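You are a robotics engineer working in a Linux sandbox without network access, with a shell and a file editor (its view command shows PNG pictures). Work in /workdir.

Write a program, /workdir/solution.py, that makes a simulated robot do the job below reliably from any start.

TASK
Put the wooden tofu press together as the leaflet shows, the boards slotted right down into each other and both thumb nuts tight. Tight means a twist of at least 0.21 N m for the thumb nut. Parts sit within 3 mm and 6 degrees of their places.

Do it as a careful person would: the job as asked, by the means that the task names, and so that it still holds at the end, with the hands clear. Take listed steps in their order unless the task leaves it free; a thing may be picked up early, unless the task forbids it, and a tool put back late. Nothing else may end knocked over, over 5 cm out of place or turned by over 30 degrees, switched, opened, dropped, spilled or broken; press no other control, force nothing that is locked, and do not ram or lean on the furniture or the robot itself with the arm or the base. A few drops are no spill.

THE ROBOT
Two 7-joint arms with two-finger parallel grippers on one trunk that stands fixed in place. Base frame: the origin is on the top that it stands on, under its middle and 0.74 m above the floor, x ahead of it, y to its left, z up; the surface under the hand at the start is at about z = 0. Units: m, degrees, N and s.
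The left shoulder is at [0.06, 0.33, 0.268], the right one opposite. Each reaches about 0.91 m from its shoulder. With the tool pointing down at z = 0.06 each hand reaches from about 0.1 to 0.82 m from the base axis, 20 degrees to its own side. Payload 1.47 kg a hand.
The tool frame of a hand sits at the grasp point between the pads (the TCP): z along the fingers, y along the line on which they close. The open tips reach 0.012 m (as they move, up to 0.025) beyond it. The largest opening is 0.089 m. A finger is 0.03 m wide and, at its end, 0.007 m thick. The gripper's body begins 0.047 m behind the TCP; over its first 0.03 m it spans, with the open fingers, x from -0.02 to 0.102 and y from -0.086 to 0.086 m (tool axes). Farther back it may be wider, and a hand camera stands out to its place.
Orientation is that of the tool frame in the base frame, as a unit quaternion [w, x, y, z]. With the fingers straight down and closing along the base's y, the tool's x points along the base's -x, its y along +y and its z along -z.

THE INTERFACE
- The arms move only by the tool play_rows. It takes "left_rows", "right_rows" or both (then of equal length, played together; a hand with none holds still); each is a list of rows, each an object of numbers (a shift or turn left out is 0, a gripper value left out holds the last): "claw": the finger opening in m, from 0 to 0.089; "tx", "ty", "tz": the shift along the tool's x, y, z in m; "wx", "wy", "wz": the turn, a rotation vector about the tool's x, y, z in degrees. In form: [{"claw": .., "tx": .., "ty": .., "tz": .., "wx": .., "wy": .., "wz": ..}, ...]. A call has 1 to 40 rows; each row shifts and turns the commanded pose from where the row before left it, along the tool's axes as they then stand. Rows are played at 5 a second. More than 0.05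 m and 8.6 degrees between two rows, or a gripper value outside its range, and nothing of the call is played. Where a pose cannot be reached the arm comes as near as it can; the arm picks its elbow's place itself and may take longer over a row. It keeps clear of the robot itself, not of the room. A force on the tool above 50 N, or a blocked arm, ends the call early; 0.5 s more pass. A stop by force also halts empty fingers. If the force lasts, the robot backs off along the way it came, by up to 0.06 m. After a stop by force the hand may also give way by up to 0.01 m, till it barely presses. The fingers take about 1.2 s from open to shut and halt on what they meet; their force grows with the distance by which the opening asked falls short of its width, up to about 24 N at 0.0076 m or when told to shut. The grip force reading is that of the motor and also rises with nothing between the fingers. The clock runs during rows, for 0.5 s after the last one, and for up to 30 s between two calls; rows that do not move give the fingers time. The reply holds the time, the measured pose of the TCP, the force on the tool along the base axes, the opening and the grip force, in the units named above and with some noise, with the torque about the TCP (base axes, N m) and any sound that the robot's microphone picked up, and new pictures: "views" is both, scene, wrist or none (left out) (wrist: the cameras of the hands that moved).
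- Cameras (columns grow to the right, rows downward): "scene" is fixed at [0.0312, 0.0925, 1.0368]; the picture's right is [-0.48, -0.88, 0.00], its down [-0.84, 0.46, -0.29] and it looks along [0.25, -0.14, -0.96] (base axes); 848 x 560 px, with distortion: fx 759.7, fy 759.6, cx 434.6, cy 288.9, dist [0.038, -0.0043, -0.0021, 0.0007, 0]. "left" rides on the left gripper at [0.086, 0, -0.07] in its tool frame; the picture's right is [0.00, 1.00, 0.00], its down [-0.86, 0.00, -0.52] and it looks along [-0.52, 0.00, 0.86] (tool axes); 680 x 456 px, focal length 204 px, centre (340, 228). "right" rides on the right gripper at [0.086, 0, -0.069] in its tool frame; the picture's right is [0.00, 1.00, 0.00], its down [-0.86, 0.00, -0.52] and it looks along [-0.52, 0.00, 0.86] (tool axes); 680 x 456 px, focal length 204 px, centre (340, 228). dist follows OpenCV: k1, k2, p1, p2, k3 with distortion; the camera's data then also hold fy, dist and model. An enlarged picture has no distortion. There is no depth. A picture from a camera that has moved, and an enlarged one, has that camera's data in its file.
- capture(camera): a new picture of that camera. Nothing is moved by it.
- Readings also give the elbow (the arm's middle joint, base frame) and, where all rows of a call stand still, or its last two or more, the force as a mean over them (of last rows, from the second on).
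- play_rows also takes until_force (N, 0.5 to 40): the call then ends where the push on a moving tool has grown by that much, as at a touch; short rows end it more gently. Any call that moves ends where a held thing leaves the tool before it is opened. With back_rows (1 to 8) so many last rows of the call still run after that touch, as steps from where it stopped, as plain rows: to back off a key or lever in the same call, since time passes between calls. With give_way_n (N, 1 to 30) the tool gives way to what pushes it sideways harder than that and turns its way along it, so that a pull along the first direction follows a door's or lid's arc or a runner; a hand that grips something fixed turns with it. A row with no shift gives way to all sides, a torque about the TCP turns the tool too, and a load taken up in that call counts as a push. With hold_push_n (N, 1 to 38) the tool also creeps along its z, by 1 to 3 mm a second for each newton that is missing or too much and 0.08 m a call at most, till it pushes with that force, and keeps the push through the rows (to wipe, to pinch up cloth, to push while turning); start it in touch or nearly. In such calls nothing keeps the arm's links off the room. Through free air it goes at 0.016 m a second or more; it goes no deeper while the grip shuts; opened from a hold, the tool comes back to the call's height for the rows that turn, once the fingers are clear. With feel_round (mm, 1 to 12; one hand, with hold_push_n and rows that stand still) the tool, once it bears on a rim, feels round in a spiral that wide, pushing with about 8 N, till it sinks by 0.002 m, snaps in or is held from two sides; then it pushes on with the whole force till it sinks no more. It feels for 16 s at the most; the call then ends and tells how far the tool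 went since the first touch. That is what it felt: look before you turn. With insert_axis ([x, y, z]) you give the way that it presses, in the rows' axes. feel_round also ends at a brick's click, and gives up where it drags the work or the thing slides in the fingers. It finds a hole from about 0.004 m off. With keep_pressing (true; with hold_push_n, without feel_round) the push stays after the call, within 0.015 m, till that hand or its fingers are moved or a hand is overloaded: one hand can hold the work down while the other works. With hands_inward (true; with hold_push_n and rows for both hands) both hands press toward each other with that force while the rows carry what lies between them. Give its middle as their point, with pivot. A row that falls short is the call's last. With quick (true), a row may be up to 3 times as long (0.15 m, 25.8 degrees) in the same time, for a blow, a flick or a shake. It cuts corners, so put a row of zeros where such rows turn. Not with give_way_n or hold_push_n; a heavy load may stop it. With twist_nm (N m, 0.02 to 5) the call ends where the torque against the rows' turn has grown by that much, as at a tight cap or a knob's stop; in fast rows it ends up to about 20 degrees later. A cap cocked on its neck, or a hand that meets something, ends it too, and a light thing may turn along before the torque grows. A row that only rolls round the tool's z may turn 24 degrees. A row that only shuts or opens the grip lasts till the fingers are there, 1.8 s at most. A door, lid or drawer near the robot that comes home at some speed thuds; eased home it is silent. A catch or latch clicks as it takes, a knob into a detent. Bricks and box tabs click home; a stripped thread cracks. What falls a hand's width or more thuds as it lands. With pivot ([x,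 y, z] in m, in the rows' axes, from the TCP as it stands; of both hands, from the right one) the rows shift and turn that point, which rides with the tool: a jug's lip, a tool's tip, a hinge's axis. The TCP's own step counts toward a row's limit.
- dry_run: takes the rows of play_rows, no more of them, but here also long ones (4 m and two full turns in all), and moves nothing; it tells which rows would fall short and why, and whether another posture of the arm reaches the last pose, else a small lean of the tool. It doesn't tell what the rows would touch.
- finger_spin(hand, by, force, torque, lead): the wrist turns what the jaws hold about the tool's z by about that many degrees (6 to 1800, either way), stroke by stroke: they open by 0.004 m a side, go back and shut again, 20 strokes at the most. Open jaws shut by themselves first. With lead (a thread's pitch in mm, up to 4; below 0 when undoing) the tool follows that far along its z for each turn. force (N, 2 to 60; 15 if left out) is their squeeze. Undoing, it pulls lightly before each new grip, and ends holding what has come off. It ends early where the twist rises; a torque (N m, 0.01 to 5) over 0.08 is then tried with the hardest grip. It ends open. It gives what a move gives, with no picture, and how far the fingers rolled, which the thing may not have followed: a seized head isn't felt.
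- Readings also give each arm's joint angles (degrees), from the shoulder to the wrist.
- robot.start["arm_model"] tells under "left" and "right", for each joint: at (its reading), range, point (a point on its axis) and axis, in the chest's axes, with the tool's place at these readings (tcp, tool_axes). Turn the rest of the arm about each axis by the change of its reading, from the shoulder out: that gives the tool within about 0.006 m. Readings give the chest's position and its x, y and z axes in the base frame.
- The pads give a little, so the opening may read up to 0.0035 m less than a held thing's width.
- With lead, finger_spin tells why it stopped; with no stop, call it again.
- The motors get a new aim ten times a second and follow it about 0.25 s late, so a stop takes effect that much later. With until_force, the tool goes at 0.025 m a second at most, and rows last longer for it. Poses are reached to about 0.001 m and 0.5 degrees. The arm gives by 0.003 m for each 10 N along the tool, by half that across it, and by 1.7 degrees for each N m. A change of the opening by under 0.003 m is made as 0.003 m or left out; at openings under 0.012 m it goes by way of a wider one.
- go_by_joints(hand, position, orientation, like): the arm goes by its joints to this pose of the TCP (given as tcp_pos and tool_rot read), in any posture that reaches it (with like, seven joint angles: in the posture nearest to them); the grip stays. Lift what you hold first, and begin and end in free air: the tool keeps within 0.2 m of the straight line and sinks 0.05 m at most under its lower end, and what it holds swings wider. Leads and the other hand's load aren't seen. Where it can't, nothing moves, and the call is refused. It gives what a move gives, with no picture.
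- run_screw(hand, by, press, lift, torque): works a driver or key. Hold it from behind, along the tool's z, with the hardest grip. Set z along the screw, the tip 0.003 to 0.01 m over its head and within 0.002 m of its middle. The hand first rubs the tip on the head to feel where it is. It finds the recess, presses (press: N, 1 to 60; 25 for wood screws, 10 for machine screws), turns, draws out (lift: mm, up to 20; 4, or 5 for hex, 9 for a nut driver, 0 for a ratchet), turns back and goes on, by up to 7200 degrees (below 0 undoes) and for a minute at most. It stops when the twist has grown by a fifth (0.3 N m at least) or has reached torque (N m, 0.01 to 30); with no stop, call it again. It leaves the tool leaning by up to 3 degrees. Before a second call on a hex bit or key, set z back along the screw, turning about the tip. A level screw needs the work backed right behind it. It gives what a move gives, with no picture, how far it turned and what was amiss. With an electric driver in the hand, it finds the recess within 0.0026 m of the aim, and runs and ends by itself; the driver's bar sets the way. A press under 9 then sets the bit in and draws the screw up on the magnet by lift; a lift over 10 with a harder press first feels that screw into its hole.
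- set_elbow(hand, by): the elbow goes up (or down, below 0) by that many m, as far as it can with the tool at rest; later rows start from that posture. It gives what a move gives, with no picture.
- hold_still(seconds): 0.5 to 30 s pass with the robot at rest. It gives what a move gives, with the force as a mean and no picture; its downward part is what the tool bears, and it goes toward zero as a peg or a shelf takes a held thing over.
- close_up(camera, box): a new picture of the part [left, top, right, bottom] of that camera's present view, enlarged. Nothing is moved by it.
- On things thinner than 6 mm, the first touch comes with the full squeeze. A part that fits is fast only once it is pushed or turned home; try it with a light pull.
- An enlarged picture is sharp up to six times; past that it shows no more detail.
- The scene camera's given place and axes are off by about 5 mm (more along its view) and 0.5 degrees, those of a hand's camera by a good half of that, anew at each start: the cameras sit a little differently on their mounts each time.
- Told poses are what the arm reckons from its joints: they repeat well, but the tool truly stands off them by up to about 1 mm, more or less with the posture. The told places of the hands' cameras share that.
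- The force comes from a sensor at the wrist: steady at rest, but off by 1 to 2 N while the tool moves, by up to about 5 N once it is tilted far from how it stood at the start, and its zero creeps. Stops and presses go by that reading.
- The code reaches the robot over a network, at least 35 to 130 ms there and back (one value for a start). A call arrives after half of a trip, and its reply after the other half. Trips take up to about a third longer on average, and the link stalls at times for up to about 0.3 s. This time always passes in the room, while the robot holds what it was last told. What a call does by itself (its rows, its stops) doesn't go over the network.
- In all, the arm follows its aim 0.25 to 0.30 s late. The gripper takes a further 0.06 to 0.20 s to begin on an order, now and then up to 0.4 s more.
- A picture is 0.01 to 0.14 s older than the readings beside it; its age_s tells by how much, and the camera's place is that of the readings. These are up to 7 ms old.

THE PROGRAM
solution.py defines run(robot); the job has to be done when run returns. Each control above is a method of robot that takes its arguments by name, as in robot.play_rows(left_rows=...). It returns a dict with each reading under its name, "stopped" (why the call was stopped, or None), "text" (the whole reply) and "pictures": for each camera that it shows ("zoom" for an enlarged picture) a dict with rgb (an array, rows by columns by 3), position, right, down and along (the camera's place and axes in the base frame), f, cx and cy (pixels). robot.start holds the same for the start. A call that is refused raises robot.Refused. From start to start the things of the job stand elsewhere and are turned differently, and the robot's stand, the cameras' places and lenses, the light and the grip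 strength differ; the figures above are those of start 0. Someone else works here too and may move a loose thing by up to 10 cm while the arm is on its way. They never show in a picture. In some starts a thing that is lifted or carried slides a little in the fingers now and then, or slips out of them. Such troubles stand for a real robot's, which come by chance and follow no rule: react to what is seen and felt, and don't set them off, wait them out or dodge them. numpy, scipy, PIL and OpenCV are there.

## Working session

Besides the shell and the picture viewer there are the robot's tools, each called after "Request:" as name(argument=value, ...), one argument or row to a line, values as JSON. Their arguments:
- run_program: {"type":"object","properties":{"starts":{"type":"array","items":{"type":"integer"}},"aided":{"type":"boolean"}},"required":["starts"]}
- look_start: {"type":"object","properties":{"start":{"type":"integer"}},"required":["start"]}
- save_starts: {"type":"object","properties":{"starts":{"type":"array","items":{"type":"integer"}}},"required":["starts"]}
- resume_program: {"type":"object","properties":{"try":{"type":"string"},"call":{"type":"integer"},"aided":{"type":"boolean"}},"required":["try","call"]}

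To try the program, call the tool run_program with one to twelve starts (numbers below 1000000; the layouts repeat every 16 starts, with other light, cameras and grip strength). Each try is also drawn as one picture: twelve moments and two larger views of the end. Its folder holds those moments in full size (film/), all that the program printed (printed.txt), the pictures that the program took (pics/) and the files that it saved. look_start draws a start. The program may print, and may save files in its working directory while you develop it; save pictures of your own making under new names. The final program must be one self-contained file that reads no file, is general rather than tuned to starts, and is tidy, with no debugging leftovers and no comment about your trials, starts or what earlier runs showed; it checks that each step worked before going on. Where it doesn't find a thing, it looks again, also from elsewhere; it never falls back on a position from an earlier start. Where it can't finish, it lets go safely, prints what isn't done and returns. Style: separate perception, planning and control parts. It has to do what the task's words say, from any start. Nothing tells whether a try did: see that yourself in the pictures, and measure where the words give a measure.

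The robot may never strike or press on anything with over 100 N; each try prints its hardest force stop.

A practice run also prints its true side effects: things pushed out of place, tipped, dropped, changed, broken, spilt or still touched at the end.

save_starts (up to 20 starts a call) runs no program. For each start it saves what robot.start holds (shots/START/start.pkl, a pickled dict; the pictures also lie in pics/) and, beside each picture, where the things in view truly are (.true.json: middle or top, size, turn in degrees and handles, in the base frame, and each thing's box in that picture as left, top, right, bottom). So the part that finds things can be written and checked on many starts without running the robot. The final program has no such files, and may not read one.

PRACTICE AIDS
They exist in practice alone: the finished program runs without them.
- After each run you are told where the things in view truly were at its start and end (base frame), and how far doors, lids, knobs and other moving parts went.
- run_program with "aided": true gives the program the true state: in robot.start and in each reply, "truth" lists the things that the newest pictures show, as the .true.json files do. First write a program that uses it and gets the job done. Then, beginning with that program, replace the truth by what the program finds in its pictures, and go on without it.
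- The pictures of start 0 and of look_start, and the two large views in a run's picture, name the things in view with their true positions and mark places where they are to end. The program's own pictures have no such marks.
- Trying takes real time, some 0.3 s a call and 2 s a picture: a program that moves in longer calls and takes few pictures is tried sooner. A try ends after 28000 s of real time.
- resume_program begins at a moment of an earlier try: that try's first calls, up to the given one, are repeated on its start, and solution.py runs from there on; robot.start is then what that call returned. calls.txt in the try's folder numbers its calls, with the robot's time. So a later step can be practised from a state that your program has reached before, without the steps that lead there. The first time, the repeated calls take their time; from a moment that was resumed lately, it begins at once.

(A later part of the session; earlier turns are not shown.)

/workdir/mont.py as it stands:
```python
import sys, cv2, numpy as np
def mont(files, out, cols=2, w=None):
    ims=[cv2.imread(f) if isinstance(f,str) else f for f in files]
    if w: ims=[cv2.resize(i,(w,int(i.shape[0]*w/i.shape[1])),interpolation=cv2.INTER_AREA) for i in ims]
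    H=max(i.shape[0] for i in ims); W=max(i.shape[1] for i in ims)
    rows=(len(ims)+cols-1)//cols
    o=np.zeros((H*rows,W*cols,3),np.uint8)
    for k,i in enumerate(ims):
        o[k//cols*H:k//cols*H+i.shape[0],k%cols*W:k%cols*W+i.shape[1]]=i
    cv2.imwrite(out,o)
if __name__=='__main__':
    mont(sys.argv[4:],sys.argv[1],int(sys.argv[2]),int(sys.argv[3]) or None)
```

```bash
cd /workdir && cut -c1-200 runs/030_start49/log.txt | grep -v 'see#.*held0.5' | head -230
```

```text
   1    0.0 cal left 0.98 [-1.68  1.28 -1.26 -0.14  0.05  0.32]
   3    1.3 cal right 1.00 [-3.22  0.63 -1.08 -0.16 -0.28 -0.37]
  21   14.7 SURVEY#1 True [('base', 197.0, 32.0, 160), ('long bo', 326.0, -143.0, 174), ('long bo', 322.0, -185.0, 174), ('short b', 315.0, -320.0, 13), ('short b', 305.0, -280.0, 13), ('plunger', 419
  21   14.7 == TAKE drain plate left cost 1.1 [259.4  236.41   0.07] grasp [30.54 -5.  ]
  26   43.7   see#2 loose s0.99 w0.99 n188 [-0.49 -0.07  0.23  0.    0.    0.13]
  29   48.9   see#3 loose s1.00 w1.00 n189 [ 0.1   0.1  -0.18  0.    0.   -0.02]
  31   51.8   gripped 57.2 26.1 [-0.32  0.    0.2   0.   -0.02  0.  ]
  32   53.3   stop left row 5: the held thing left the tool F [-0.2  0.4 -0.1] op 45.1 z 40.3
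  32   53.3 >>> Setback: the drain plate is not between the fingers.
  45   61.3 SURVEY#4 True [('base', 197.0, 32.0, 160), ('long bo', 326.0, -144.0, 174), ('long bo', 321.0, -185.0, 174), ('short b', 315.0, -320.0, 13), ('short b', 305.0, -280.0, 13), ('plunger', 419
  45   61.3 == TAKE drain plate left cost 1.1 [259.58 235.71   0.06] grasp [30.54 -5.  ]
  50   89.2   see#5 loose s0.98 w0.96 n185 [-1.13 -0.35  0.15  0.    0.    0.04]
  53   94.3   see#6 loose s0.99 w0.99 n188 [ 0.37 -0.12  0.05  0.    0.   -0.03]
  55   97.1   gripped 56.7 25.8 [ 0.6   0.   -0.03  0.   -0.23  0.  ]
  57  100.3   stop left row 5: the held thing left the tool F [0.1 0.1 0. ] op 5.9 z 109.4
  57  100.3 >>> Setback: the drain plate is not between the fingers.
  71  108.4 SURVEY#7 True [('base', 197.0, 32.0, 160), ('long bo', 327.0, -145.0, 174), ('long bo', 323.0, -187.0, 174), ('short b', 315.0, -320.0, 13), ('short b', 305.0, -279.0, 13), ('plunger', 419
  71  108.4 == TAKE drain plate left cost 1.1 [263.29 233.08   0.  ] grasp [30.54 -5.  ]
  77  137.0   see#8 loose s0.99 w0.99 n188 [-1.21 -0.09  0.18  0.    0.    0.06]
  80  142.1   see#9 loose s1.00 w1.00 n189 [-0.02 -0.1  -0.14  0.    0.   -0.  ]
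  82  145.0   gripped 57.2 25.6 [ 0.25  0.    0.27  0.   -0.08  0.  ]
  85  148.9   see#11 held6.0 s0.94 w0.89 n149 [-0.18 -0.11  0.01 -0.03  0.05  0.14]
  85  148.9 -- FIT drain plate
  88  152.3   see#12 base s0.95 w0.92 n628 [-2.04  2.65  0.53  0.01 -0.    0.12]
  91  158.4   see#14 held6.0 s0.99 w0.96 n142 [ 0.34  0.01 -0.23 -0.03 -0.04  0.06]
  91  158.4   see#15 base s0.88 w0.85 n473 [-0.03 -0.28  0.03 -0.02 -0.01  0.  ]
  95  165.4   lined 13 [-0.38 -0.21 -0.21 -0.22 -0.23  0.04]
  97  165.4   see#17 held6.0 s0.99 w0.97 n131 [ 0.09  0.01 -0.1  -0.02  0.09  0.05]
  97  165.4   see#18 base s0.84 w0.77 n420 [0.02 0.3  0.01 0.01 0.02 0.05]
 100  170.5   lined 13 [ 0.12  0.28  0.33  0.35 -0.22  0.  ]
 101  173.6   stop left row 12:  F [-0.4  0.2  0.6] op 57.2 z 47.7
 103  173.6   see#20 held6.0 s1.00 w1.00 n50 [ 0.03  0.02 -0.13 -0.02  0.04  0.03]
 103  173.6   see#21 base s0.78 w0.69 n368 [ 0.1  -0.2  -0.08  0.01  0.02  0.02]
 103  173.6   lowered -3: [-0.22  0.51  0.39 -0.06 -0.17  0.11] F [-0.4  0.2  0.6] op 57.2
 107  177.2   see#22 base s0.88 w0.88 n654 [-0.06 -0.05  0.21 -0.01  0.02 -0.05]
 107  177.2   see#23 seated s1.00 w1.00 n188 [-0.32  0.48  0.6  -0.02 -0.04  0.02]
 108  180.9 == TAKE long board right cost 1.4 [ 322.61 -186.88    9.91] grasp [-0.83  5.  ]
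 116  201.8   see#24 loose s0.97 w0.87 n184 [-0.26  0.18  0.03  0.    0.   -0.19]
 119  207.1   see#25 loose s0.91 w0.81 n195 [0.2  0.12 0.18 0.   0.   0.05]
 121  209.2   gripped 8.1 26.3 [-0.17  0.    0.79  0.   -0.19  0.  ]
 124  213.4   see#27 held6.0 s0.97 w0.95 n166 [-0.33 -0.   -0.07  0.   -0.06  0.21]
 124  213.4 -- FIT long board
 127  216.6   see#28 base s0.96 w0.92 n447 [ 0.08 -0.46 -0.07  0.01 -0.01 -0.27]
 130  222.7   see#30 held6.0 s0.98 w0.95 n335 [ 0.12 -0.08 -0.15  0.14  0.07 -0.05]
 130  222.7   see#31 base s0.95 w0.90 n535 [-0.09  0.55 -0.17  0.01 -0.    0.13]
 131  225.1   lined 26 [-0.03 -0.25 -0.02 -0.15 -0.03 -0.16]
 133  225.1   see#33 held6.0 s0.96 w0.95 n330 [-0.13  0.01  0.11 -0.02 -0.11  0.05]
 133  225.1   see#34 base s0.97 w0.95 n529 [ 0.11 -0.08  0.22  0.02  0.    0.01]
 133  225.1   lined 26 [ 0.01 -0.01 -0.33  0.02 -0.17 -0.16]
 136  227.9   see#36 held6.0 s0.98 w0.97 n334 [ 0.03 -0.09 -0.09  0.1   0.03  0.01]
 136  227.9   see#37 base s0.96 w0.90 n490 [-0.23  0.01 -0.03  0.02  0.01  0.01]
 136  227.9   lowered 14: [ 0.25 -0.18 13.95 -0.06 -0.14 -0.15] F [-0.4  0.2 -0.1] op 8.1
 136  227.9   lined 14 [ 0.25 -0.18 -0.05 -0.06 -0.14 -0.15]
 139  231.4   see#39 held6.0 s0.98 w0.98 n315 [ 0.1  -0.09 -0.07  0.06  0.06  0.01]
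 139  231.4   see#40 base s0.98 w0.92 n452 [ 0.27 -0.09 -0.21  0.03 -0.01  0.01]
 139  231.4   lowered -3: [ 0.31 -0.19  0.14  0.16 -0.17  0.02] F [-2.5 -2.   6.7] op 8.1
 143  236.0   see#41 base s0.95 w0.91 n530 [ 0.03 -0.04  0.31  0.01 -0.01 -0.03]
 143  236.0   see#42 seated s0.98 w0.95 n433 [ 0.3  -0.19  0.02 -0.14 -0.05 -0.07]
 144  239.1 == TAKE long board right cost 0.0 [ 327.17 -145.13    9.91] grasp [0. 0.]
 148  246.9   see#43 loose s0.97 w0.88 n222 [ 0.01  0.25  0.18  0.    0.   -0.19]
 151  252.2   see#44 loose s0.97 w0.79 n208 [-0.1   0.15  0.04  0.    0.    0.03]
 153  254.5   gripped 8.1 25.7 [-0.06  0.    0.8   0.   -0.22  0.  ]
 156  258.5   see#46 held6.0 s0.95 w0.93 n159 [-0.32 -0.01  0.19  0.05 -0.17  0.21]
 156  258.5 -- FIT long board
 158  260.5   see#47 base s0.94 w0.91 n367 [-0.12 -0.21 -0.09 -0.03 -0.04  0.02]
 161  266.5   see#49 held6.0 s0.99 w0.99 n331 [ 0.09 -0.07 -0.    0.13  0.03  0.01]
 161  266.5   see#50 base s0.84 w0.80 n267 [-0.17  0.16 -0.18 -0.02 -0.01  0.01]
 167  276.8   lined 26 [-0.25 -0.32  0.49 -0.23  0.09  0.25]
 169  276.8   see#52 held6.0 s0.97 w0.93 n322 [ 0.03 -0.07 -0.04  0.06  0.01  0.02]
 169  276.8   see#53 base s0.88 w0.86 n266 [-0.06  0.11  0.12 -0.02  0.   -0.01]
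 175  286.6   lined 26 [0.14 0.29 0.3  0.14 0.03 0.16]
 178  289.2   see#55 held6.0 s0.96 w0.91 n320 [ 0.04 -0.16  0.    0.14  0.03  0.03]
 178  289.2   see#56 base s0.86 w0.83 n243 [-0.16  0.18 -0.12 -0.01 -0.04 -0.05]
 178  289.2   lowered 14: [ 0.29 -0.44 13.1   0.18 -0.11  0.3 ] F [-0.3  0.1 -0.4] op 8.1
 184  299.3   lined 14 [-0.4   1.16  0.6  -0.05  0.03 -0.16]
 185  302.6   stop right row 13:  F [-0.5  0.2  0.8] op 8.1 z 72.1
 187  302.6   see#58 held6.0 s0.99 w0.95 n308 [-0.43  0.06  0.29 -0.08 -0.22  0.08]
 187  302.6   see#59 base s0.84 w0.79 n222 [ 0.05  0.23 -0.62 -0.02 -0.01  0.  ]
 187  302.6   lowered -3: [ 0.21  0.01  0.9   0.22 -0.15 -0.2 ] F [-0.5  0.2  0.8] op 8.1
 191  306.5   see#60 base s0.82 w0.77 n273 [ 0.02 -0.33  0.76 -0.02 -0.03  0.06]
 191  306.5   see#61 seated s0.98 w0.97 n428 [ 0.1  -0.08  0.12 -0.14 -0.16 -0.33]
 192  309.4 == TAKE short board right cost 3.2 [ 305.07 -279.42    9.96] grasp [55.5  0. ]
 197  318.8   see#62 loose s0.82 w0.81 n110 [-0.81  1.94  0.    0.    0.   -0.18]
 200  324.1   see#63 loose s0.86 w0.86 n92 [0.46 0.33 0.27 0.   0.   0.18]
 202  326.5   gripped 8.1 26.0 [ 0.74  0.    0.11  0.   -0.34  0.  ]
 205  330.3   see#65 held6.0 s0.89 w0.76 n32 [ 0.78 -0.06 -0.66 -0.   -0.14  0.04]
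 205  330.3 -- FIT short board
 207  332.3   see#66 base s0.87 w0.85 n442 [ 1.11  0.5   0.24 -0.01 -0.08 -0.03]
 210  336.9   see#68 held6.0 s0.98 w0.98 n65 [0.17 0.01 0.25 0.01 0.32 0.  ]
 210  336.9   see#69 base s0.78 w0.68 n354 [-0.28 -0.17  0.05  0.02 -0.04  0.09]
 211  339.1   lined 54 [-0.2  -0.07 -0.45  0.09  0.34  0.01]
 213  339.1   see#71 held6.0 s1.00 w1.00 n76 [0.02 0.01 0.26 0.01 0.29 0.  ]
 213  339.1   see#72 base s0.80 w0.73 n319 [-0.13 -0.17  0.04  0.01 -0.03  0.05]
 215  342.6   lined 54 [-0.03 -0.31  0.39  0.02  0.25 -0.14]
 218  346.8   see#74 held6.0 s0.93 w0.61 n71 [ 0.02 -0.    0.08  0.    0.04  0.01]
 218  346.8   see#75 base s0.87 w0.85 n329 [ 0.1   0.68  0.04 -0.   -0.02 -0.35]
 218  346.8   lowered 29: [-1.   -0.16 28.34  0.01  0.13  0.27] F [-0.3  0.  -0.4] op 8.1
 220  350.3   lined 29 [ 0.15  0.06  0.46  0.3  -0.4  -0.11]
 221  352.8   stop right row 10:  F [0.4 1.  0.1] op 8.1 z 89.0
 223  352.8   see#77 held6.0 s0.94 w0.93 n68 [-0.95  0.2  -1.94  0.03 -2.09 -0.09]
 223  352.8   see#78 base s0.89 w0.86 n313 [-0.16  0.11 -0.03  0.01 -0.02 -0.03]
 223  352.8   lowered -3: [-0.88  0.02 19.6   0.3  -0.54 -0.03] F [0.4 1.  0.1] op 8.1
 230  365.9   lined 54 [ 0.53  0.53  0.54  0.34 -0.37  0.33]
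 232  365.9   see#80 held6.0 s0.93 w0.81 n65 [-1.64 -0.14 -1.59 -0.01 -1.83  0.04]
 232  365.9   see#81 base s0.81 w0.76 n326 [ 0.05 -0.06  0.    0.   -0.01  0.01]
 238  375.7   lined 54 [ 0.13 -0.36 -0.1   0.33 -0.24 -0.2 ]
 241  379.9   see#83 held6.0 s0.97 w0.97 n68 [-0.17 -0.1  -1.44  0.   -1.87  0.05]
 241  379.9   see#84 base s0.82 w0.77 n309 [ 0.24 -0.08 -0.08  0.01  0.01  0.01]
 241  379.9   lowered 29: [-0.01 -0.04 28.87  0.27 -0.33 -0.17] F [-0.3  0.1 -0.4] op 8.1
 246  388.1   lined 29 [-0.15 -0.24 -0.15 -0.2  -0.01 -0.24]
 247  390.3   stop right row 8:  F [0.1 0.5 0.2] op 8.1 z 91.8
 249  390.3   see#86 held6.0 s1.00 w1.00 n72 [ 5.45 -0.07 -1.41 -0.01  0.81  0.02]
 249  390.3   see#87 base s0.84 w0.82 n314 [-0.21  0.09  0.02  0.   -0.01 -0.03]
 249  390.3   lowered -3: [-5.71 -0.41 23.63 -0.18  0.67 -0.12] F [0.1 0.5 0.2] op 8.1
 256  403.2   lined 54 [ 1.08 -0.2  -0.27 -0.22 -0.43 -0.23]
 258  403.2   see#89 held6.0 s0.99 w0.94 n72 [ 3.3  -0.01 -0.15 -0.    1.31 -0.01]
 258  403.2   see#90 base s0.84 w0.79 n379 [-0.29 -0.63 -0.21  0.02 -0.03  0.34]
 259  405.1   lined 54 [ 0.88  0.02  0.32  0.01  0.09 -0.08]
 262  409.3   see#92 held6.0 s1.00 w1.00 n72 [-5.49 -0.04 -0.4   0.01 -2.56  0.04]
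 262  409.3   see#93 base s0.73 w0.60 n280 [ 0.2  -0.16  0.17  0.01 -0.02  0.04]
 262  409.3   lowered 29: [ 1.49  0.18 30.    0.06  0.01 -0.03] F [-0.3  0.2  2.7] op 8.1
 263  411.2   lined 29 [ 0.56  0.24  0.75  0.08  0.18 -0.14]
 264  412.4   stop right row 3:  F [-0.7  0.4  0.6] op 8.1 z 97.4
 266  412.4   see#95 held6.0 s0.97 w0.94 n70 [-4.91 -0.02 -0.21  0.01 -2.36  0.02]
 266  412.4   see#96 base s0.77 w0.67 n293 [-0.06  0.06 -0.04  0.01 -0.02 -0.04]
 266  412.4   lowered -3: [-0.11  0.06 29.88  0.03 -0.02 -0.01] F [-0.7  0.4  0.6] op 8.1
 268  416.9   lined 54 [-0.95  0.01 -0.11  0.01  0.08 -0.1 ]
 270  416.9   see#98 held6.0 s1.00 w1.00 n72 [ 0.52  0.   -0.15 -0.    0.41 -0.01]
 270  416.9   see#99 base s0.76 w0.66 n312 [-0.16 -0.24 -0.19  0.01 -0.03  0.03]
 270  416.9   lined 54 [-0.72 -0.03  0.17  0.06 -0.01 -0.03]
 273  421.4   see#101 held6.0 s0.99 w0.98 n71 [-5.78 -0.04 -0.35  0.01 -2.63  0.04]
 273  421.4   see#102 base s0.74 w0.62 n282 [ 0.13  0.17  0.38  0.01 -0.02  0.11]
 273  421.4   lowered 29: [-0.04 -0.18 29.99  0.03 -0.03 -0.13] F [-0.8  0.4  2.2] op 8.1
 276  426.6   stop right row 5:  F [0.  0.1 0.3] op 8.1 z 97.5
 279  431.3   lined 29 [-0.11  0.51  1.09  0.25 -0.36  0.1 ]
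 280  432.6   stop right row 4:  F [-0.3  0.1  0.4] op 8.1 z 97.6
 282  432.6   see#104 held6.0 s0.93 w0.81 n65 [-5.24 -0.03 -0.31  0.01 -2.89  0.03]
 282  432.6   see#105 base s0.79 w0.72 n296 [ 0.2   0.8   0.13  0.01  0.   -0.44]
 282  432.6   lowered -3: [-2.5   0.42 30.21  0.24 -0.46  0.59] F [-0.3  0.1  0.4] op 8.1
 287  441.7   lined 54 [-0.1   0.53 -0.46 -0.08  0.17 -0.29]
 289  441.7   see#107 held6.0 s1.00 w1.00 n72 [ 2.1   0.03  0.    0.    1.14 -0.02]
 289  441.7   see#108 base s0.76 w0.68 n343 [-0.06 -0.62  0.05  0.01 -0.04  0.21]
 295  451.6   lined 54 [-0.16  0.04  0.81 -0.24  0.13 -0.  ]
 298  455.9   see#110 held6.0 s0.97 w0.97 n70 [-5.29 -0.03 -0.08  0.01 -2.43  0.03]
 298  455.9   see#111 base s0.86 w0.84 n327 [ 0.16  0.62 -0.12  0.01 -0.01 -0.26]
 298  455.9   lowered 29: [-0.01  0.64 29.91 -0.14  0.11  0.35] F [-0.7  0.2  0.5] op 8.1
 298  455.9   lined 29 [-0.01  0.64  0.91 -0.14  0.11  0.35]
 299  457.6   stop right row 3:  F [0.1 0.  0.3] op 8.1 z 97.7
 301  457.6   see#113 held6.0 s0.94 w0.87 n68 [-5.09 -0.04 -0.21  0.01 -2.72  0.03]
 301  457.6   see#114 base s0.83 w0.78 n314 [ 0.03  0.09 -0.02  0.01  0.   -0.  ]
 301  457.6   lowered -3: [-0.72  0.43 29.91 -0.11  0.1   0.34] F [0.1 0.  0.3] op 8.1
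 303  462.1   lined 54 [ 0.17 -0.33  0.75  0.1  -0.39 -0.07]
 305  462.1   see#116 held6.0 s1.00 w1.00 n70 [-5.48 -0.   -0.1   0.02 -2.68  0.02]
 305  462.1   see#117 base s0.74 w0.64 n351 [-0.35 -0.85 -0.15  0.01 -0.03  0.31]
 306  464.0   lined 54 [ 0.07 -0.77 -0.04  0.26  0.07  0.05]
 309  468.2   see#119 held6.0 s0.97 w0.97 n70 [-5.29 -0.03 -0.16  0.01 -2.4   0.03]
 309  468.2   see#120 base s0.78 w0.67 n296 [ 0.29  0.    0.06  0.01 -0.02  0.11]
 309  468.2   lowered 29: [ 0.82 -0.19 30.01  0.32  0.02  0.  ] F [-0.5  0.2  2.4] op 8.1
 312  473.4   stop right row 5:  F [ 0.6 -0.3  0.6] op 8.1 z 97.4
 315  478.2   lined 29 [-0.5  -0.41  1.29  0.16 -0.28 -0.32]
 316  479.5   stop right row 4:  F [ 1.3 -0.4  0. ] op 8.1 z 97.6
 318  479.5   see#122 held6.0 s0.99 w0.98 n71 [-5.02  0.11 -0.19  0.02 -2.66 -0.04]
 318  479.5   see#123 base s0.81 w0.74 n308 [-0.07  0.01  0.17  0.01 -0.02 -0.04]
 318  479.5   lowered -3: [-1.79 -0.38 30.08 -0.01 -0.4  -0.2 ] F [ 1.3 -0.4  0. ] op 8.1
 319  482.1 >>> Setback: the short board does not go in.
 332  488.7 SURVEY#124 True [('base', 198.0, 29.0, 160), ('short b', 315.0, -321.0, 13), ('plunger', 419.0, 227.0, 62), ('press b', 380.0, 16.0, 102), ('buffer', 183.0, -113.0, 0), ('buffer', 111.0, 1
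 335  506.1   see#126 held6.0 s0.92 w0.77 n35 [-4.54 -0.13  0.89 -0.02  1.01  0.06]
 336  513.0   stop right row 9:  F [-0.5 -0.2  1. ] op 8.1 z 84.5
 336  513.0 >>> Setback: the right hand was stopped on its way.
 351  524.7 SURVEY#127 True [('base', 197.0, 31.0, 160), ('short b', 314.0, -321.0, 13), ('plunger', 419.0, 228.0, 62), ('press b', 379.0, 16.0, 102), ('buffer', 183.0, -113.0, 0), ('buffer', 111.0, 1
 356  545.7   see#129 held6.0 s1.00 w1.00 n35 [-5.3  -0.02  0.14  0.   -2.57  0.03]
 358  556.3   stop right row 13:  F [-0.5  0.1  0.4] op 8.1 z 46.7
 360  562.0 == TAKE short board right cost 1.8 [ 314.49 -320.65    9.95] grasp [55.5  0. ]
 366  573.7   see#130 loose s0.99 w0.98 n132 [-1.49  1.74  0.09  0.    0.    0.04]
 369  579.0   see#131 loose s0.85 w0.84 n89 [ 0.34 -0.01  0.14  0.    0.   -0.01]
 371  581.1   gripped 8.1 25.5 [ 0.68  0.    0.36  0.   -0.24  0.  ]
 374  585.0   see#133 held6.0 s0.97 w0.97 n35 [ 0.47 -0.04 -0.59 -0.   -0.1   0.02]
 374  585.0 -- FIT short board
 376  587.0   see#134 base s0.79 w0.75 n395 [-1.46  3.38  0.98  0.02 -0.05  0.19]
 379  591.6   see#136 held6.0 s0.98 w0.98 n65 [ 0.23 -0.01  0.07  0.    0.23  0.  ]
 379  591.6   see#137 base s0.82 w0.76 n424 [-0.21 -1.15 -0.07  0.01 -0.03 -0.08]
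 380  593.9   lined 54 [-0.21  0.08  0.19 -0.01 -0.12 -0.06]
 382  593.9   see#139 held6.0 s1.00 w1.00 n78 [ 0.08 -0.    0.25  0.01  0.26  0.02]
 382  593.9   see#140 base s0.78 w0.69 n310 [-0.08 -0.17 -0.03  0.01 -0.03  0.03]
 382  593.9   lined 54 [ 0.09  0.08  0.29 -0.02 -0.23 -0.02]
 385  598.4   see#142 held6.0 s1.00 w1.00 n74 [ 0.06 -0.01  0.17  0.01  0.04  0.02]
 385  598.4   see#143 base s0.76 w0.66 n286 [-0.1  -0.01  0.22  0.01 -0.02  0.03]
 385  598.4   lowered 29: [ 0.19 -0.21 28.66 -0.03 -0.27 -0.06] F [-0.4 -0.1 -0.2] op 8.1
 385  598.4   lined 29 [ 0.19 -0.21 -0.34 -0.03 -0.27 -0.06]
 386  603.7   stop right row 22:  F [-0.2  0.   0.3] op 8.1 z 69.6
 388  603.7   see#145 held6.0 s0.97 w0.67 n68 [ 0.3  -0.01  0.26  0.    0.39  0.02]
 388  603.7   see#146 base s0.78 w0.71 n292 [-0.05 -0.19 -0.07  0.   -0.01  0.11]
 388  603.7   lowered -3: [ 0.59 -0.37  0.13 -0.02 -0.26 -0.15] F [-0.2  0.   0.3] op 8.1
 392  609.0   see#147 base s0.77 w0.70 n352 [ 0.22  0.29 -0.06  0.01 -0.02 -0.15]
 392  609.0   see#148 seated s1.00 w1.00 n240 [ 0.04 -0.7  -0.29 -0.27 -0.31 -0.16]
 393  611.7 == TAKE short board right cost 2.2 [ 375.66 -425.34    0.  ] grasp [55.5  0. ]
 399  623.6   see#149 loose s0.96 w0.96 n145 [ 3.94 -0.64 -0.14  0.    0.   -0.13]
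 402  628.9   see#150 loose s0.95 w0.87 n118 [0.43 0.51 0.06 0.   0.   0.  ]
 404  631.1   gripped 8.1 26.0 [ 0.01  0.    0.28  0.   -0.02  0.  ]
 407  635.2   see#152 held6.0 s0.97 w0.88 n38 [ 0.22 -0.1   0.6  -0.01  0.58  0.06]
 407  635.2 -- FIT short board
 411  640.8   see#153 base s0.80 w0.79 n415 [ 0.82  0.22 -0.79  0.04 -0.07  0.28]
 414  645.4   see#155 held6.0 s0.93 w0.82 n66 [ 0.21 -0.    0.    0.01  0.28  0.02]
 414  645.4   see#156 base s0.76 w0.63 n343 [-0.84  0.05 -0.01  0.03 -0.05 -0.3 ]
 420  655.6   lined 54 [-0.27 -0.14  0.04 -0.21  0.32 -0.27]
 422  655.6   see#158 held6.0 s0.97 w0.94 n72 [ 0.24 -0.04 -0.56  0.   -0.31  0.05]
 422  655.6   see#159 base s0.72 w0.61 n291 [-0.26  0.2   0.12  0.02 -0.04  0.04]
 428  665.8   lined 54 [-0.38  0.47 -0.01 -0.43  0.15  0.09]
 431  670.0   see#161 held6.0 s0.97 w0.94 n76 [-0.17 -0.02  0.38  0.01  0.1   0.03]
 431  670.0   see#162 base s0.67 w0.59 n240 [ 0.05 -0.19 -0.19  0.02 -0.02 -0.03]
 431  670.0   lowered 29: [ 0.29  0.79 29.07 -0.36  0.09  0.21] F [-0.5  0.  -0.1] op 8.1
 433  673.5   lined 29 [-0.37  0.05 -0.29  0.1  -0.05  0.22]
 434  678.5   stop right row 22:  F [-0.5 -0.1  0.3] op 8.1 z 69.4
 436  678.5   see#164 held6.0 s1.00 w1.00 n66 [ 0.33 -0.02 -0.35 -0.    0.28  0.03]
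 436  678.5   see#165 base s0.73 w0.68 n269 [ 0.09  0.01 -0.03  0.01 -0.01  0.  ]
 436  678.5   lowered -3: [-0.08  0.13  0.72  0.11 -0.11  0.18] F [-0.5 -0.1  0.3] op 8.1
 440  684.2   see#166 base s0.76 w0.69 n351 [-0.05  0.12  0.33  0.04 -0.05 -0.02]
 440  684.2   see#167 seated s0.98 w0.98 n254 [-0.06 -0.09  0.05 -0.13 -0.42  0.04]
 441  686.7 == TAKE plunger left cost 0.0 [419.07 227.85  -0.07] grasp [0. 0.]
 448  701.1   see#168 loose s0.92 w0.86 n227 [ 2.56  1.51 -0.53  0.    0.    0.25]
 451  706.3   see#169 loose s0.90 w0.85 n187 [-0.13  0.34  0.54  0.    0.    0.06]
 453  708.6   gripped 21.9 25.8 [-0.59  0.    0.51  0.   -0.45  0.  ]
 456  713.0   see#171 held6.0 s0.76 w0.48 n127 [-0.1   0.06 -0.02 -0.03  0.11  0.12]
 456  713.0 -- FIT plunger
 458  715.2   see#172 base s0.78 w0.69 n167 [ 0.19 -0.23  0.58 -0.01  0.    0.06]
 461  719.7   see#174 held6.0 s0.87 w0.83 n299 [-1.43 -0.11  6.2   0.02 -2.02 -0.05]
 461  719.7   see#175 base s0.86 w0.67 n328 [-0.35 -0.14 -0.13 -0.02 -0.01 -0.03]
 466  728.2   lined 42 [ 0.03 -0.45 -0.32 -0.39  0.12  0.04]
 468  728.2   see#177 held6.0 s0.87 w0.85 n299 [ 0.02  0.01 -0.01 -0.02  0.04 -0.01]
 468  728.2   see#178 base s0.86 w0.71 n355 [ 0.25 -0.12  0.01 -0.01  0.01  0.03]
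```

```bash
cd /workdir && ls runs/030_start49 runs/030_start49/film | head -40; d=runs/030_start49/d; python3 mont.py pics/a.png 1 1360 $d/077_held6.0.jpg $d/086_held6.0.jpg $d/092_held6.0.jpg $d/095_held6.0.jpg
```

```text
runs/030_start49:
calls.txt
d
film
film.png
log.txt
pics
printed.txt
solution.py

runs/030_start49/film:
00_0s.png
01_58s.png
02_100s.png
03_167s.png
04_239s.png
05_332s.png
06_411s.png
07_574s.png
08_789s.png
09_1022s.png
10_1135s.png
11_1264s.png
```

View /workdir/pics/a.png

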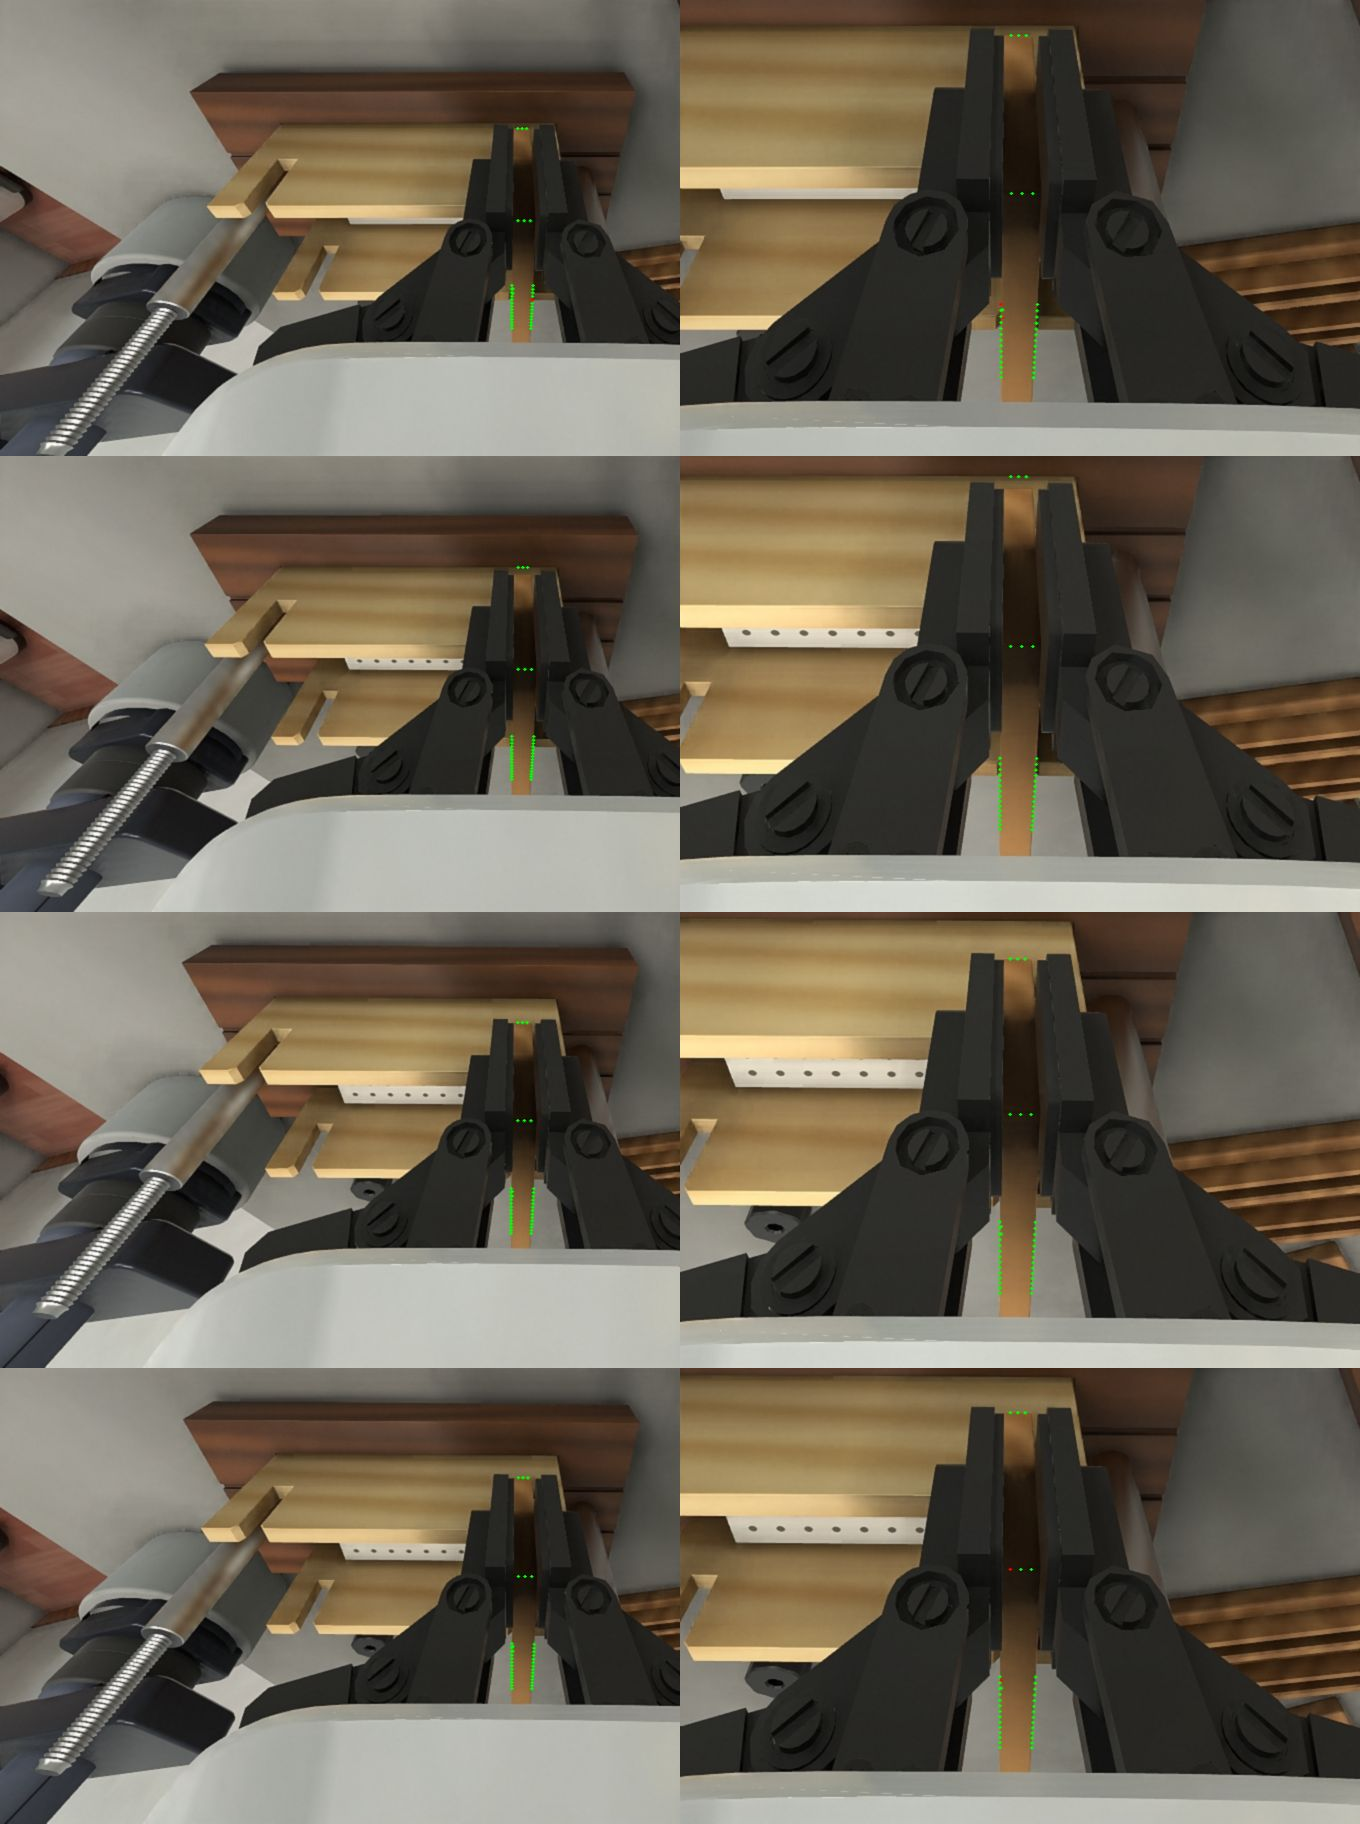

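```bash
cd /workdir && cut -c1-170 runs/030_start49/log.txt | grep -v 'see#.*held0.5' | sed -n '231,330p'
```

```text
 468  728.2   lined 42 [-0.09 -0.25 -0.32 -0.32  0.02  0.06]
 469  735.6   stop left row 31:  F [-0.7  0.4  0.4] op 21.9 z 106.7
 471  735.6   see#180 held6.0 s0.89 w0.76 n157 [-2.26 -0.1  -2.1   0.12 -2.41  0.06]
 471  735.6   see#181 base s0.87 w0.72 n242 [-0.83  0.05  0.01  0.    0.01  0.05]
 471  735.6   lowered -3: [-0.59 -0.37 -0.06 -0.08 -0.19 -0.  ] F [-0.7  0.4  0.4] op 21.9
 475  740.4   see#182 base s0.88 w0.75 n415 [ 1.02 -0.2   0.01 -0.01  0.01 -0.06]
 475  740.4   see#183 seated s0.94 w0.83 n287 [-0.92 -0.14 -0.85  0.08 -0.12 -0.02]
 476  742.4 == TAKE press bar left cost 0.0 [379.12  15.64   0.07] grasp [0. 0.]
 481  751.9   see#184 loose s0.92 w0.89 n202 [-1.57 -1.12 -0.23  0.    0.    0.2 ]
 484  757.0   see#185 loose s0.94 w0.87 n206 [-0.44  0.27  0.2   0.    0.   -0.02]
 486  759.3   gripped 28.1 26.6 [ 0.34  0.   -0.48  0.   -0.18  0.  ]
 489  763.7   see#187 held6.0 s0.93 w0.72 n173 [-0.17  0.05 -0.23  0.    0.14  0.06]
 489  763.7 -- FIT press bar
 492  767.1   see#188 base s0.99 w0.89 n134 [-0.37 -0.12  0.07 -0.    0.   -0.03]
 495  769.1   see#190 held6.0 s0.88 w0.65 n252 [ 0.06 -0.03  1.58  0.    0.12  0.03]
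 495  769.1   see#191 base s0.98 w0.75 n264 [0.05 0.41 0.23 0.   0.01 0.03]
 501  779.4   lined 44 [ 0.06  0.11  0.13  0.07 -0.11 -0.12]
 503  779.4   see#193 held6.0 s0.80 w0.64 n246 [ 0.16 -0.07  0.9   0.   -0.3  -0.1 ]
 503  779.4   see#194 base s0.97 w0.75 n263 [ 0.19 -0.14 -0.1  -0.    0.   -0.  ]
 504  781.4   lined 44 [ 0.26  0.01 -0.37 -0.3   0.15 -0.15]
 505  788.6   stop left row 33:  F [-0.6  0.2  0.3] op 28.1 z 124.4
 507  788.6   see#196 held6.0 s0.97 w0.97 n289 [ 0.4  -0.11  1.76  0.01 -0.24  0.01]
 507  788.6   see#197 base s0.95 w0.88 n349 [-0.76 -0.13 -0.21 -0.01  0.02  0.02]
 507  788.6   lowered -3: [ 0.15  0.22  0.2  -0.3   0.03 -0.06] F [-0.6  0.2  0.3] op 28.1
 511  793.6   see#198 base s0.84 w0.72 n384 [-0.25 -0.02  0.15 -0.    0.03  0.01]
 511  793.6   see#199 seated s0.99 w0.99 n362 [ 0.01  0.13 -1.1  -0.05 -0.36 -0.06]
 512  795.1 == TAKE buffer left cost 0.1 [ 182.56 -113.28    0.01] grasp [0. 0.]
 517  806.3   see#200 loose s0.92 w0.89 n196 [-0.28 -3.15  0.13  0.    0.    0.  ]
 520  811.5   see#201 loose s0.89 w0.89 n180 [ 0.27  0.06 -0.02  0.    0.    0.  ]
 522  813.6   gripped 21.6 3.5 [ 0.25  0.   -0.42  0.    0.09  0.  ]
 525  817.6   see#203 held6.0 s0.79 w0.64 n120 [-0.38  0.04  0.05  0.01  0.02  0.  ]
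 525  817.6 -- FIT buffer
 528  821.4   see#204 base s0.87 w0.89 n250 [ 0.47 -0.32  0.01 -0.   -0.01 -0.07]
 531  823.4   see#206 held6.0 s0.88 w0.83 n259 [-0.34  0.08  0.36  0.04  0.18 -0.  ]
 531  823.4   see#207 base s0.79 w0.81 n266 [ 0.26  0.48  0.06 -0.01 -0.    0.04]
 535  830.5   lined 30 [ 0.26  0.34 -0.12  0.19  0.15 -0.1 ]
 537  830.5   see#209 held6.0 s0.87 w0.82 n256 [-0.21 -0.    0.21  0.03 -0.03  0.  ]
 537  830.5   see#210 base s0.92 w0.92 n207 [-0.1  -0.09 -0.08 -0.01 -0.01  0.  ]
 540  835.6   lined 30 [ 0.26  0.06  0.59  0.21  0.08 -0.06]
 543  841.0   see#212 held6.0 s0.85 w0.81 n152 [ 0.15 -0.03 -2.37  0.02  0.13 -0.  ]
 543  841.0   see#213 base s0.81 w0.83 n207 [ 0.11 -0.1  -0.16 -0.   -0.    0.05]
 543  841.0   lowered -3: [-0.89 -0.25 -0.29  0.16  0.21 -0.  ] F [-0.7  0.5  3.3] op 21.9
 547  845.3   see#214 base s0.80 w0.82 n264 [-0.02  0.08 -0.02 -0.02 -0.01 -0.01]
 547  845.3   see#215 seated s0.79 w0.75 n214 [-0.53 -0.11 -0.72 -0.13 -0.35 -0.  ]
 548  847.1 == TAKE buffer right cost 0.3 [111.33 187.33  -0.01] grasp [0. 0.]
 555  861.2   see#216 loose s0.90 w0.85 n191 [-0.59  0.56  0.12  0.    0.    0.  ]
 558  866.5   see#217 loose s0.94 w0.91 n188 [-0.29 -0.25 -0.15  0.    0.    0.  ]
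 560  868.6   gripped 21.3 2.4 [-0.99  0.    0.53  0.    0.    0.  ]
 563  872.6   see#219 held6.0 s0.86 w0.76 n116 [-0.15 -0.01 -0.15 -0.02 -0.03  0.  ]
 563  872.6 -- FIT buffer
 566  876.8   see#220 base s0.90 w0.91 n246 [-1.06  0.69 -0.08  0.04  0.02 -0.26]
 569  879.0   see#222 held6.0 s0.91 w0.84 n245 [ 0.07  0.   -0.04 -0.03  0.1  -0.  ]
 569  879.0   see#223 base s0.83 w0.84 n270 [ 0.22  0.08 -0.19  0.06  0.03 -0.04]
 571  883.0   lined 30 [-0.26 -0.1  -0.27  0.03  0.05 -0.05]
 573  883.0   see#225 held6.0 s0.90 w0.84 n242 [ 0.06  0.   -0.06 -0.03  0.02 -0.  ]
 573  883.0   see#226 base s0.95 w0.91 n207 [-0.06 -0.21  0.15  0.    0.01  0.16]
 573  883.0   lined 30 [-0.31 -0.04 -0.42  0.08  0.01 -0.  ]
 576  888.6   see#228 held6.0 s0.81 w0.76 n120 [-0.05  0.09 -2.21  0.03 -0.1  -0.  ]
 576  888.6   see#229 base s0.83 w0.83 n216 [ 0.41  0.05 -0.23  0.    0.01 -0.02]
 576  888.6   lowered -3: [ 1.91  0.14 -2.37  0.05  0.06 -0.  ] F [-0.6 -0.4  2.2] op 21.3
 580  892.9   see#230 base s0.80 w0.81 n254 [-0.49  0.17 -0.04  0.    0.01  0.  ]
 580  892.9   see#231 seated s0.90 w0.89 n238 [-0.35  0.06 -0.11 -0.12 -0.11 -0.  ]
 581  894.6 == TAKE thumb nut left cost 0.1 [ 76.14 -99.07   0.01] grasp [0. 0.]
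 588  909.6   see#232 loose s0.83 w0.79 n206 [-3.49 -0.24 -0.26  0.    0.   -0.29]
 591  914.7   see#233 loose s0.83 w0.76 n188 [ 0.16  0.22  0.34  0.    0.   -0.03]
 593  916.8   gripped 30.8 25.4 [0.7 0.  0.1 0.  0.  0. ]
 596  921.0   see#235 held6.0 s0.87 w0.81 n171 [ 0.11  0.03 -0.16  0.    0.16  0.02]
 596  921.0 -- FIT thumb nut
 598  923.6   see#236 base s0.88 w0.89 n225 [ 1.48 -1.18  0.13 -0.   -0.    0.15]
 601  926.4   see#238 held6.0 s0.82 w0.77 n324 [ 0.13  0.02 -0.05 -0.02  0.21  0.01]
 601  926.4   see#239 base s0.86 w0.89 n222 [-0.34  0.49  0.37 -0.    0.01  0.01]
 606  935.1   lined 14 [ 0.41  0.07  0.03 -0.51 -0.18  0.11]
 608  935.1   see#241 held6.0 s0.80 w0.72 n317 [ 0.08 -0.01 -0.05 -0.    0.11  0.07]
 608  935.1   see#242 base s0.93 w0.92 n173 [ 0.05 -0.04  0.05  0.   -0.01  0.  ]
 608  935.1   lined 14 [ 0.39  0.13 -0.03 -0.45 -0.19 -0.  ]
 609  937.5   stop left row 7:  F [0.3 1.3 0.7] op 30.8 z 159.8
 611  937.5   see#244 held6.0 s0.85 w0.79 n336 [ 0.02 -0.02  0.04 -0.02  0.24  0.15]
 611  937.5   see#245 base s0.90 w0.87 n171 [-0.16 -0.34 -0.07  0.   -0.01  0.11]
 611  937.5   lowered -3: [-0.23  0.02  6.57 -0.2  -0.02 -0.  ] F [0.3 1.3 0.7] op 30.8
 661 1053.0   stop left row 3: the torque grew by the amount asked F [-1.2 -0.7  0.7] op 30.8 z 153.0
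 684 1078.4   SLOW after 24 borne 0.329 rest 0.010 tw 10 12 14 20 20 20 24 30 25 24 40 35 33 | op 13 13 13 13 13 8 8 8 8 8 8 13 13 | Fz 4.6
 688 1081.5   see#246 base s0.93 w0.95 n223 [ 0.07  0.24 -0.18  0.   -0.01 -0.19]
 688 1081.5   see#247 seated s0.71 w0.64 n356 [-0.25  0.08 -0.97  0.12 -0.05 16.21]
 689 1083.1 == TAKE thumb nut left cost 0.2 [  80.9  -150.36    0.01] grasp [0. 0.]
 694 1093.8   see#248 loose s0.72 w0.69 n177 [ 2.39 -3.1  -0.23  0.    0.    1.15]
 697 1099.3   see#249 loose s0.82 w0.76 n187 [ 0.3   0.27  0.19  0.    0.   -0.02]
 699 1101.4   gripped 32.1 26.0 [ 0.27  0.    0.27  0.   -0.26  0.  ]
 702 1105.8   see#251 held6.0 s0.77 w0.70 n157 [-0.45  0.02 -0.21 -0.01  0.05  0.36]
 702 1105.8 -- FIT thumb nut
 705 1109.7   see#252 base s0.92 w0.87 n174 [-0.78  0.42  0.02 -0.   -0.   -0.11]
 708 1111.7   see#254 held6.0 s0.73 w0.66 n175 [ 0.17  0.   -0.88  0.02  0.05  7.26]
 708 1111.7   see#255 base s0.85 w0.83 n146 [ 0.19 -0.78 -0.13 -0.01  0.02 -0.04]
 709 1114.0   lined 14 [-0.28  0.07 -0.23 -0.2   0.05 -0.08]
 711 1114.0   see#257 held6.0 s0.79 w0.74 n231 [ 0.62 -0.02 -0.51  0.    0.32  0.11]
 711 1114.0   see#258 base s0.96 w0.95 n136 [-0.32  0.12 -0.09 -0.   -0.    0.  ]
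 711 1114.0   lined 14 [ 0.04  0.28 -0.12 -0.11 -0.08 -0.  ]
 712 1116.4   stop left row 7:  F [-0.2 -0.1  1.1] op 31.6 z 158.7
 714 1116.4   see#260 held6.0 s0.80 w0.75 n260 [ 0.4  -0.01 -0.46 -0.01  0.19  1.13]
 714 1116.4   see#261 base s0.93 w0.91 n130 [ 0.32 -0.03 -0.09  0.   -0.    0.02]
 714 1116.4   lowered -3: [ 0.25  0.3   6.69 -0.04 -0.17 -0.  ] F [-0.2 -0.1  1.1] op 31.6
```

View /workdir/runs/030_start49/film.png

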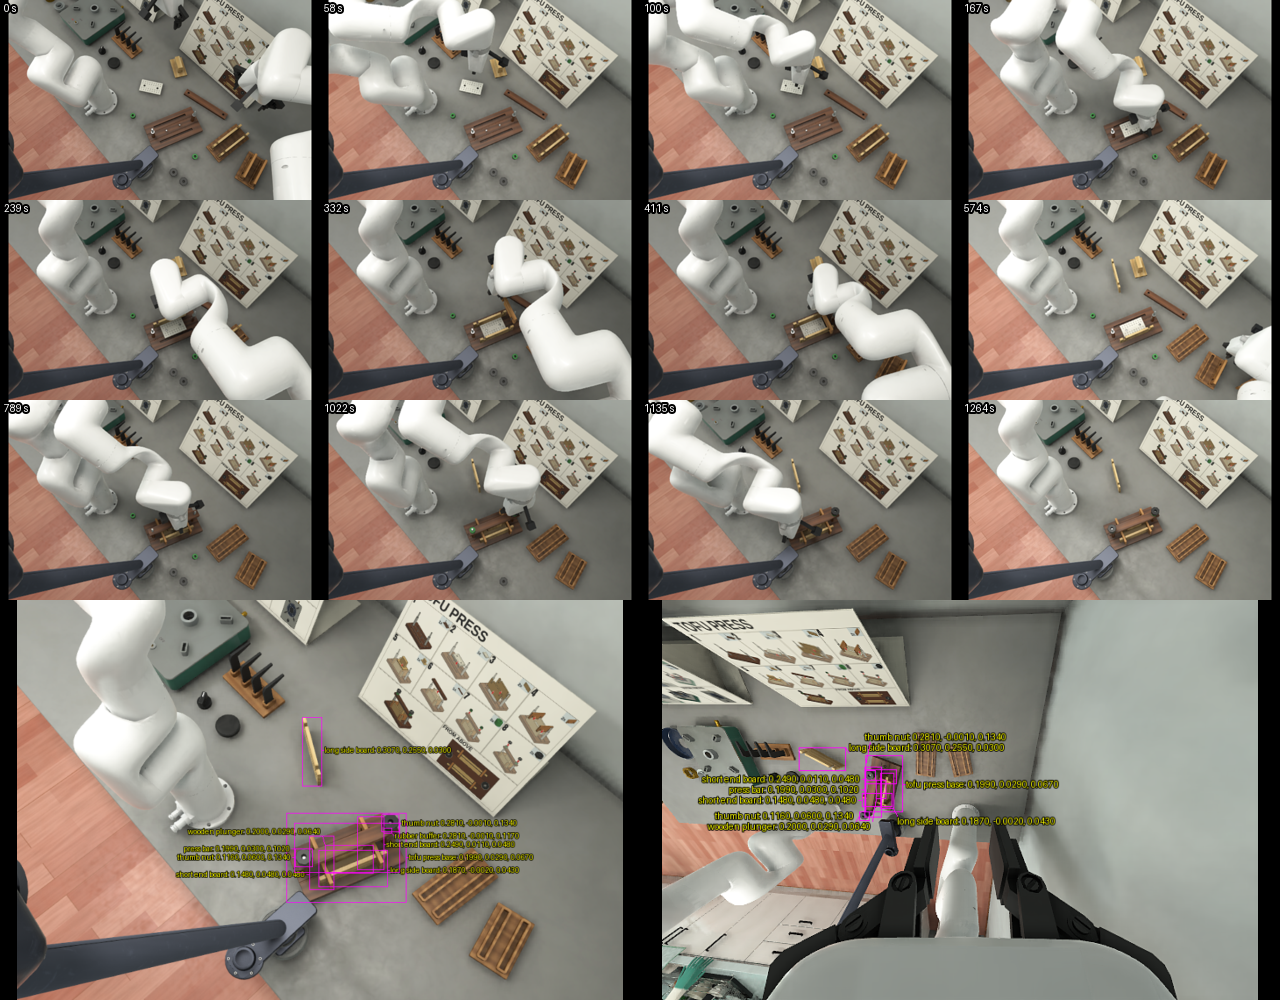

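```bash
cd /workdir && d=runs/030_start49/d; python3 - <<'E'
import cv2,numpy as np
from mont import mont
d='runs/030_start49/d/'
a=cv2.imread(d+'123_base.jpg'); 
s=[cv2.resize(cv2.imread(d+f)[:912],(680,456),interpolation=cv2.INTER_AREA) for f in ('124_survey.jpg','127_survey.jpg')]
cv2.imwrite('pics/a.png',np.vstack([a,np.hstack(s),cv2.imread(d+'137_base.jpg')]))
E
sed -n '315,362p' runs/030_start49/calls.txt | cut -c1-110
```

```text
315 478.2 s play_rows
316 479.5 s play_rows
317 479.5 s close_up
318 479.6 s close_up
319 482.1 s play_rows
320 485.1 s play_rows
321 486.9 s go_by_joints
322 488.7 s go_by_joints
323 488.8 s capture
324 488.9 s close_up
325 489.0 s close_up
326 489.0 s close_up
327 489.1 s close_up
328 489.2 s capture
329 489.3 s close_up
330 489.3 s close_up
331 489.4 s close_up
332 489.5 s close_up
333 504.4 s go_by_joints
334 506.1 s go_by_joints
335 506.2 s close_up
336 513.0 s play_rows
337 514.5 s go_by_joints
338 518.2 s play_rows
339 520.2 s go_by_joints
340 522.8 s go_by_joints
341 524.7 s go_by_joints
342 524.8 s capture
343 524.9 s close_up
344 525.0 s close_up
345 525.0 s close_up
346 525.1 s close_up
347 525.2 s capture
348 525.2 s close_up
349 525.3 s close_up
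350 525.4 s close_up
351 525.5 s close_up
352 538.7 s go_by_joints
353 541.2 s go_by_joints
354 543.9 s go_by_joints
355 545.7 s go_by_joints
356 545.8 s close_up
357 553.1 s play_rows
358 556.3 s play_rows
359 557.5 s play_rows
360 562.0 s play_rows
361 563.5 s play_rows
362 565.4 s go_by_joints
```

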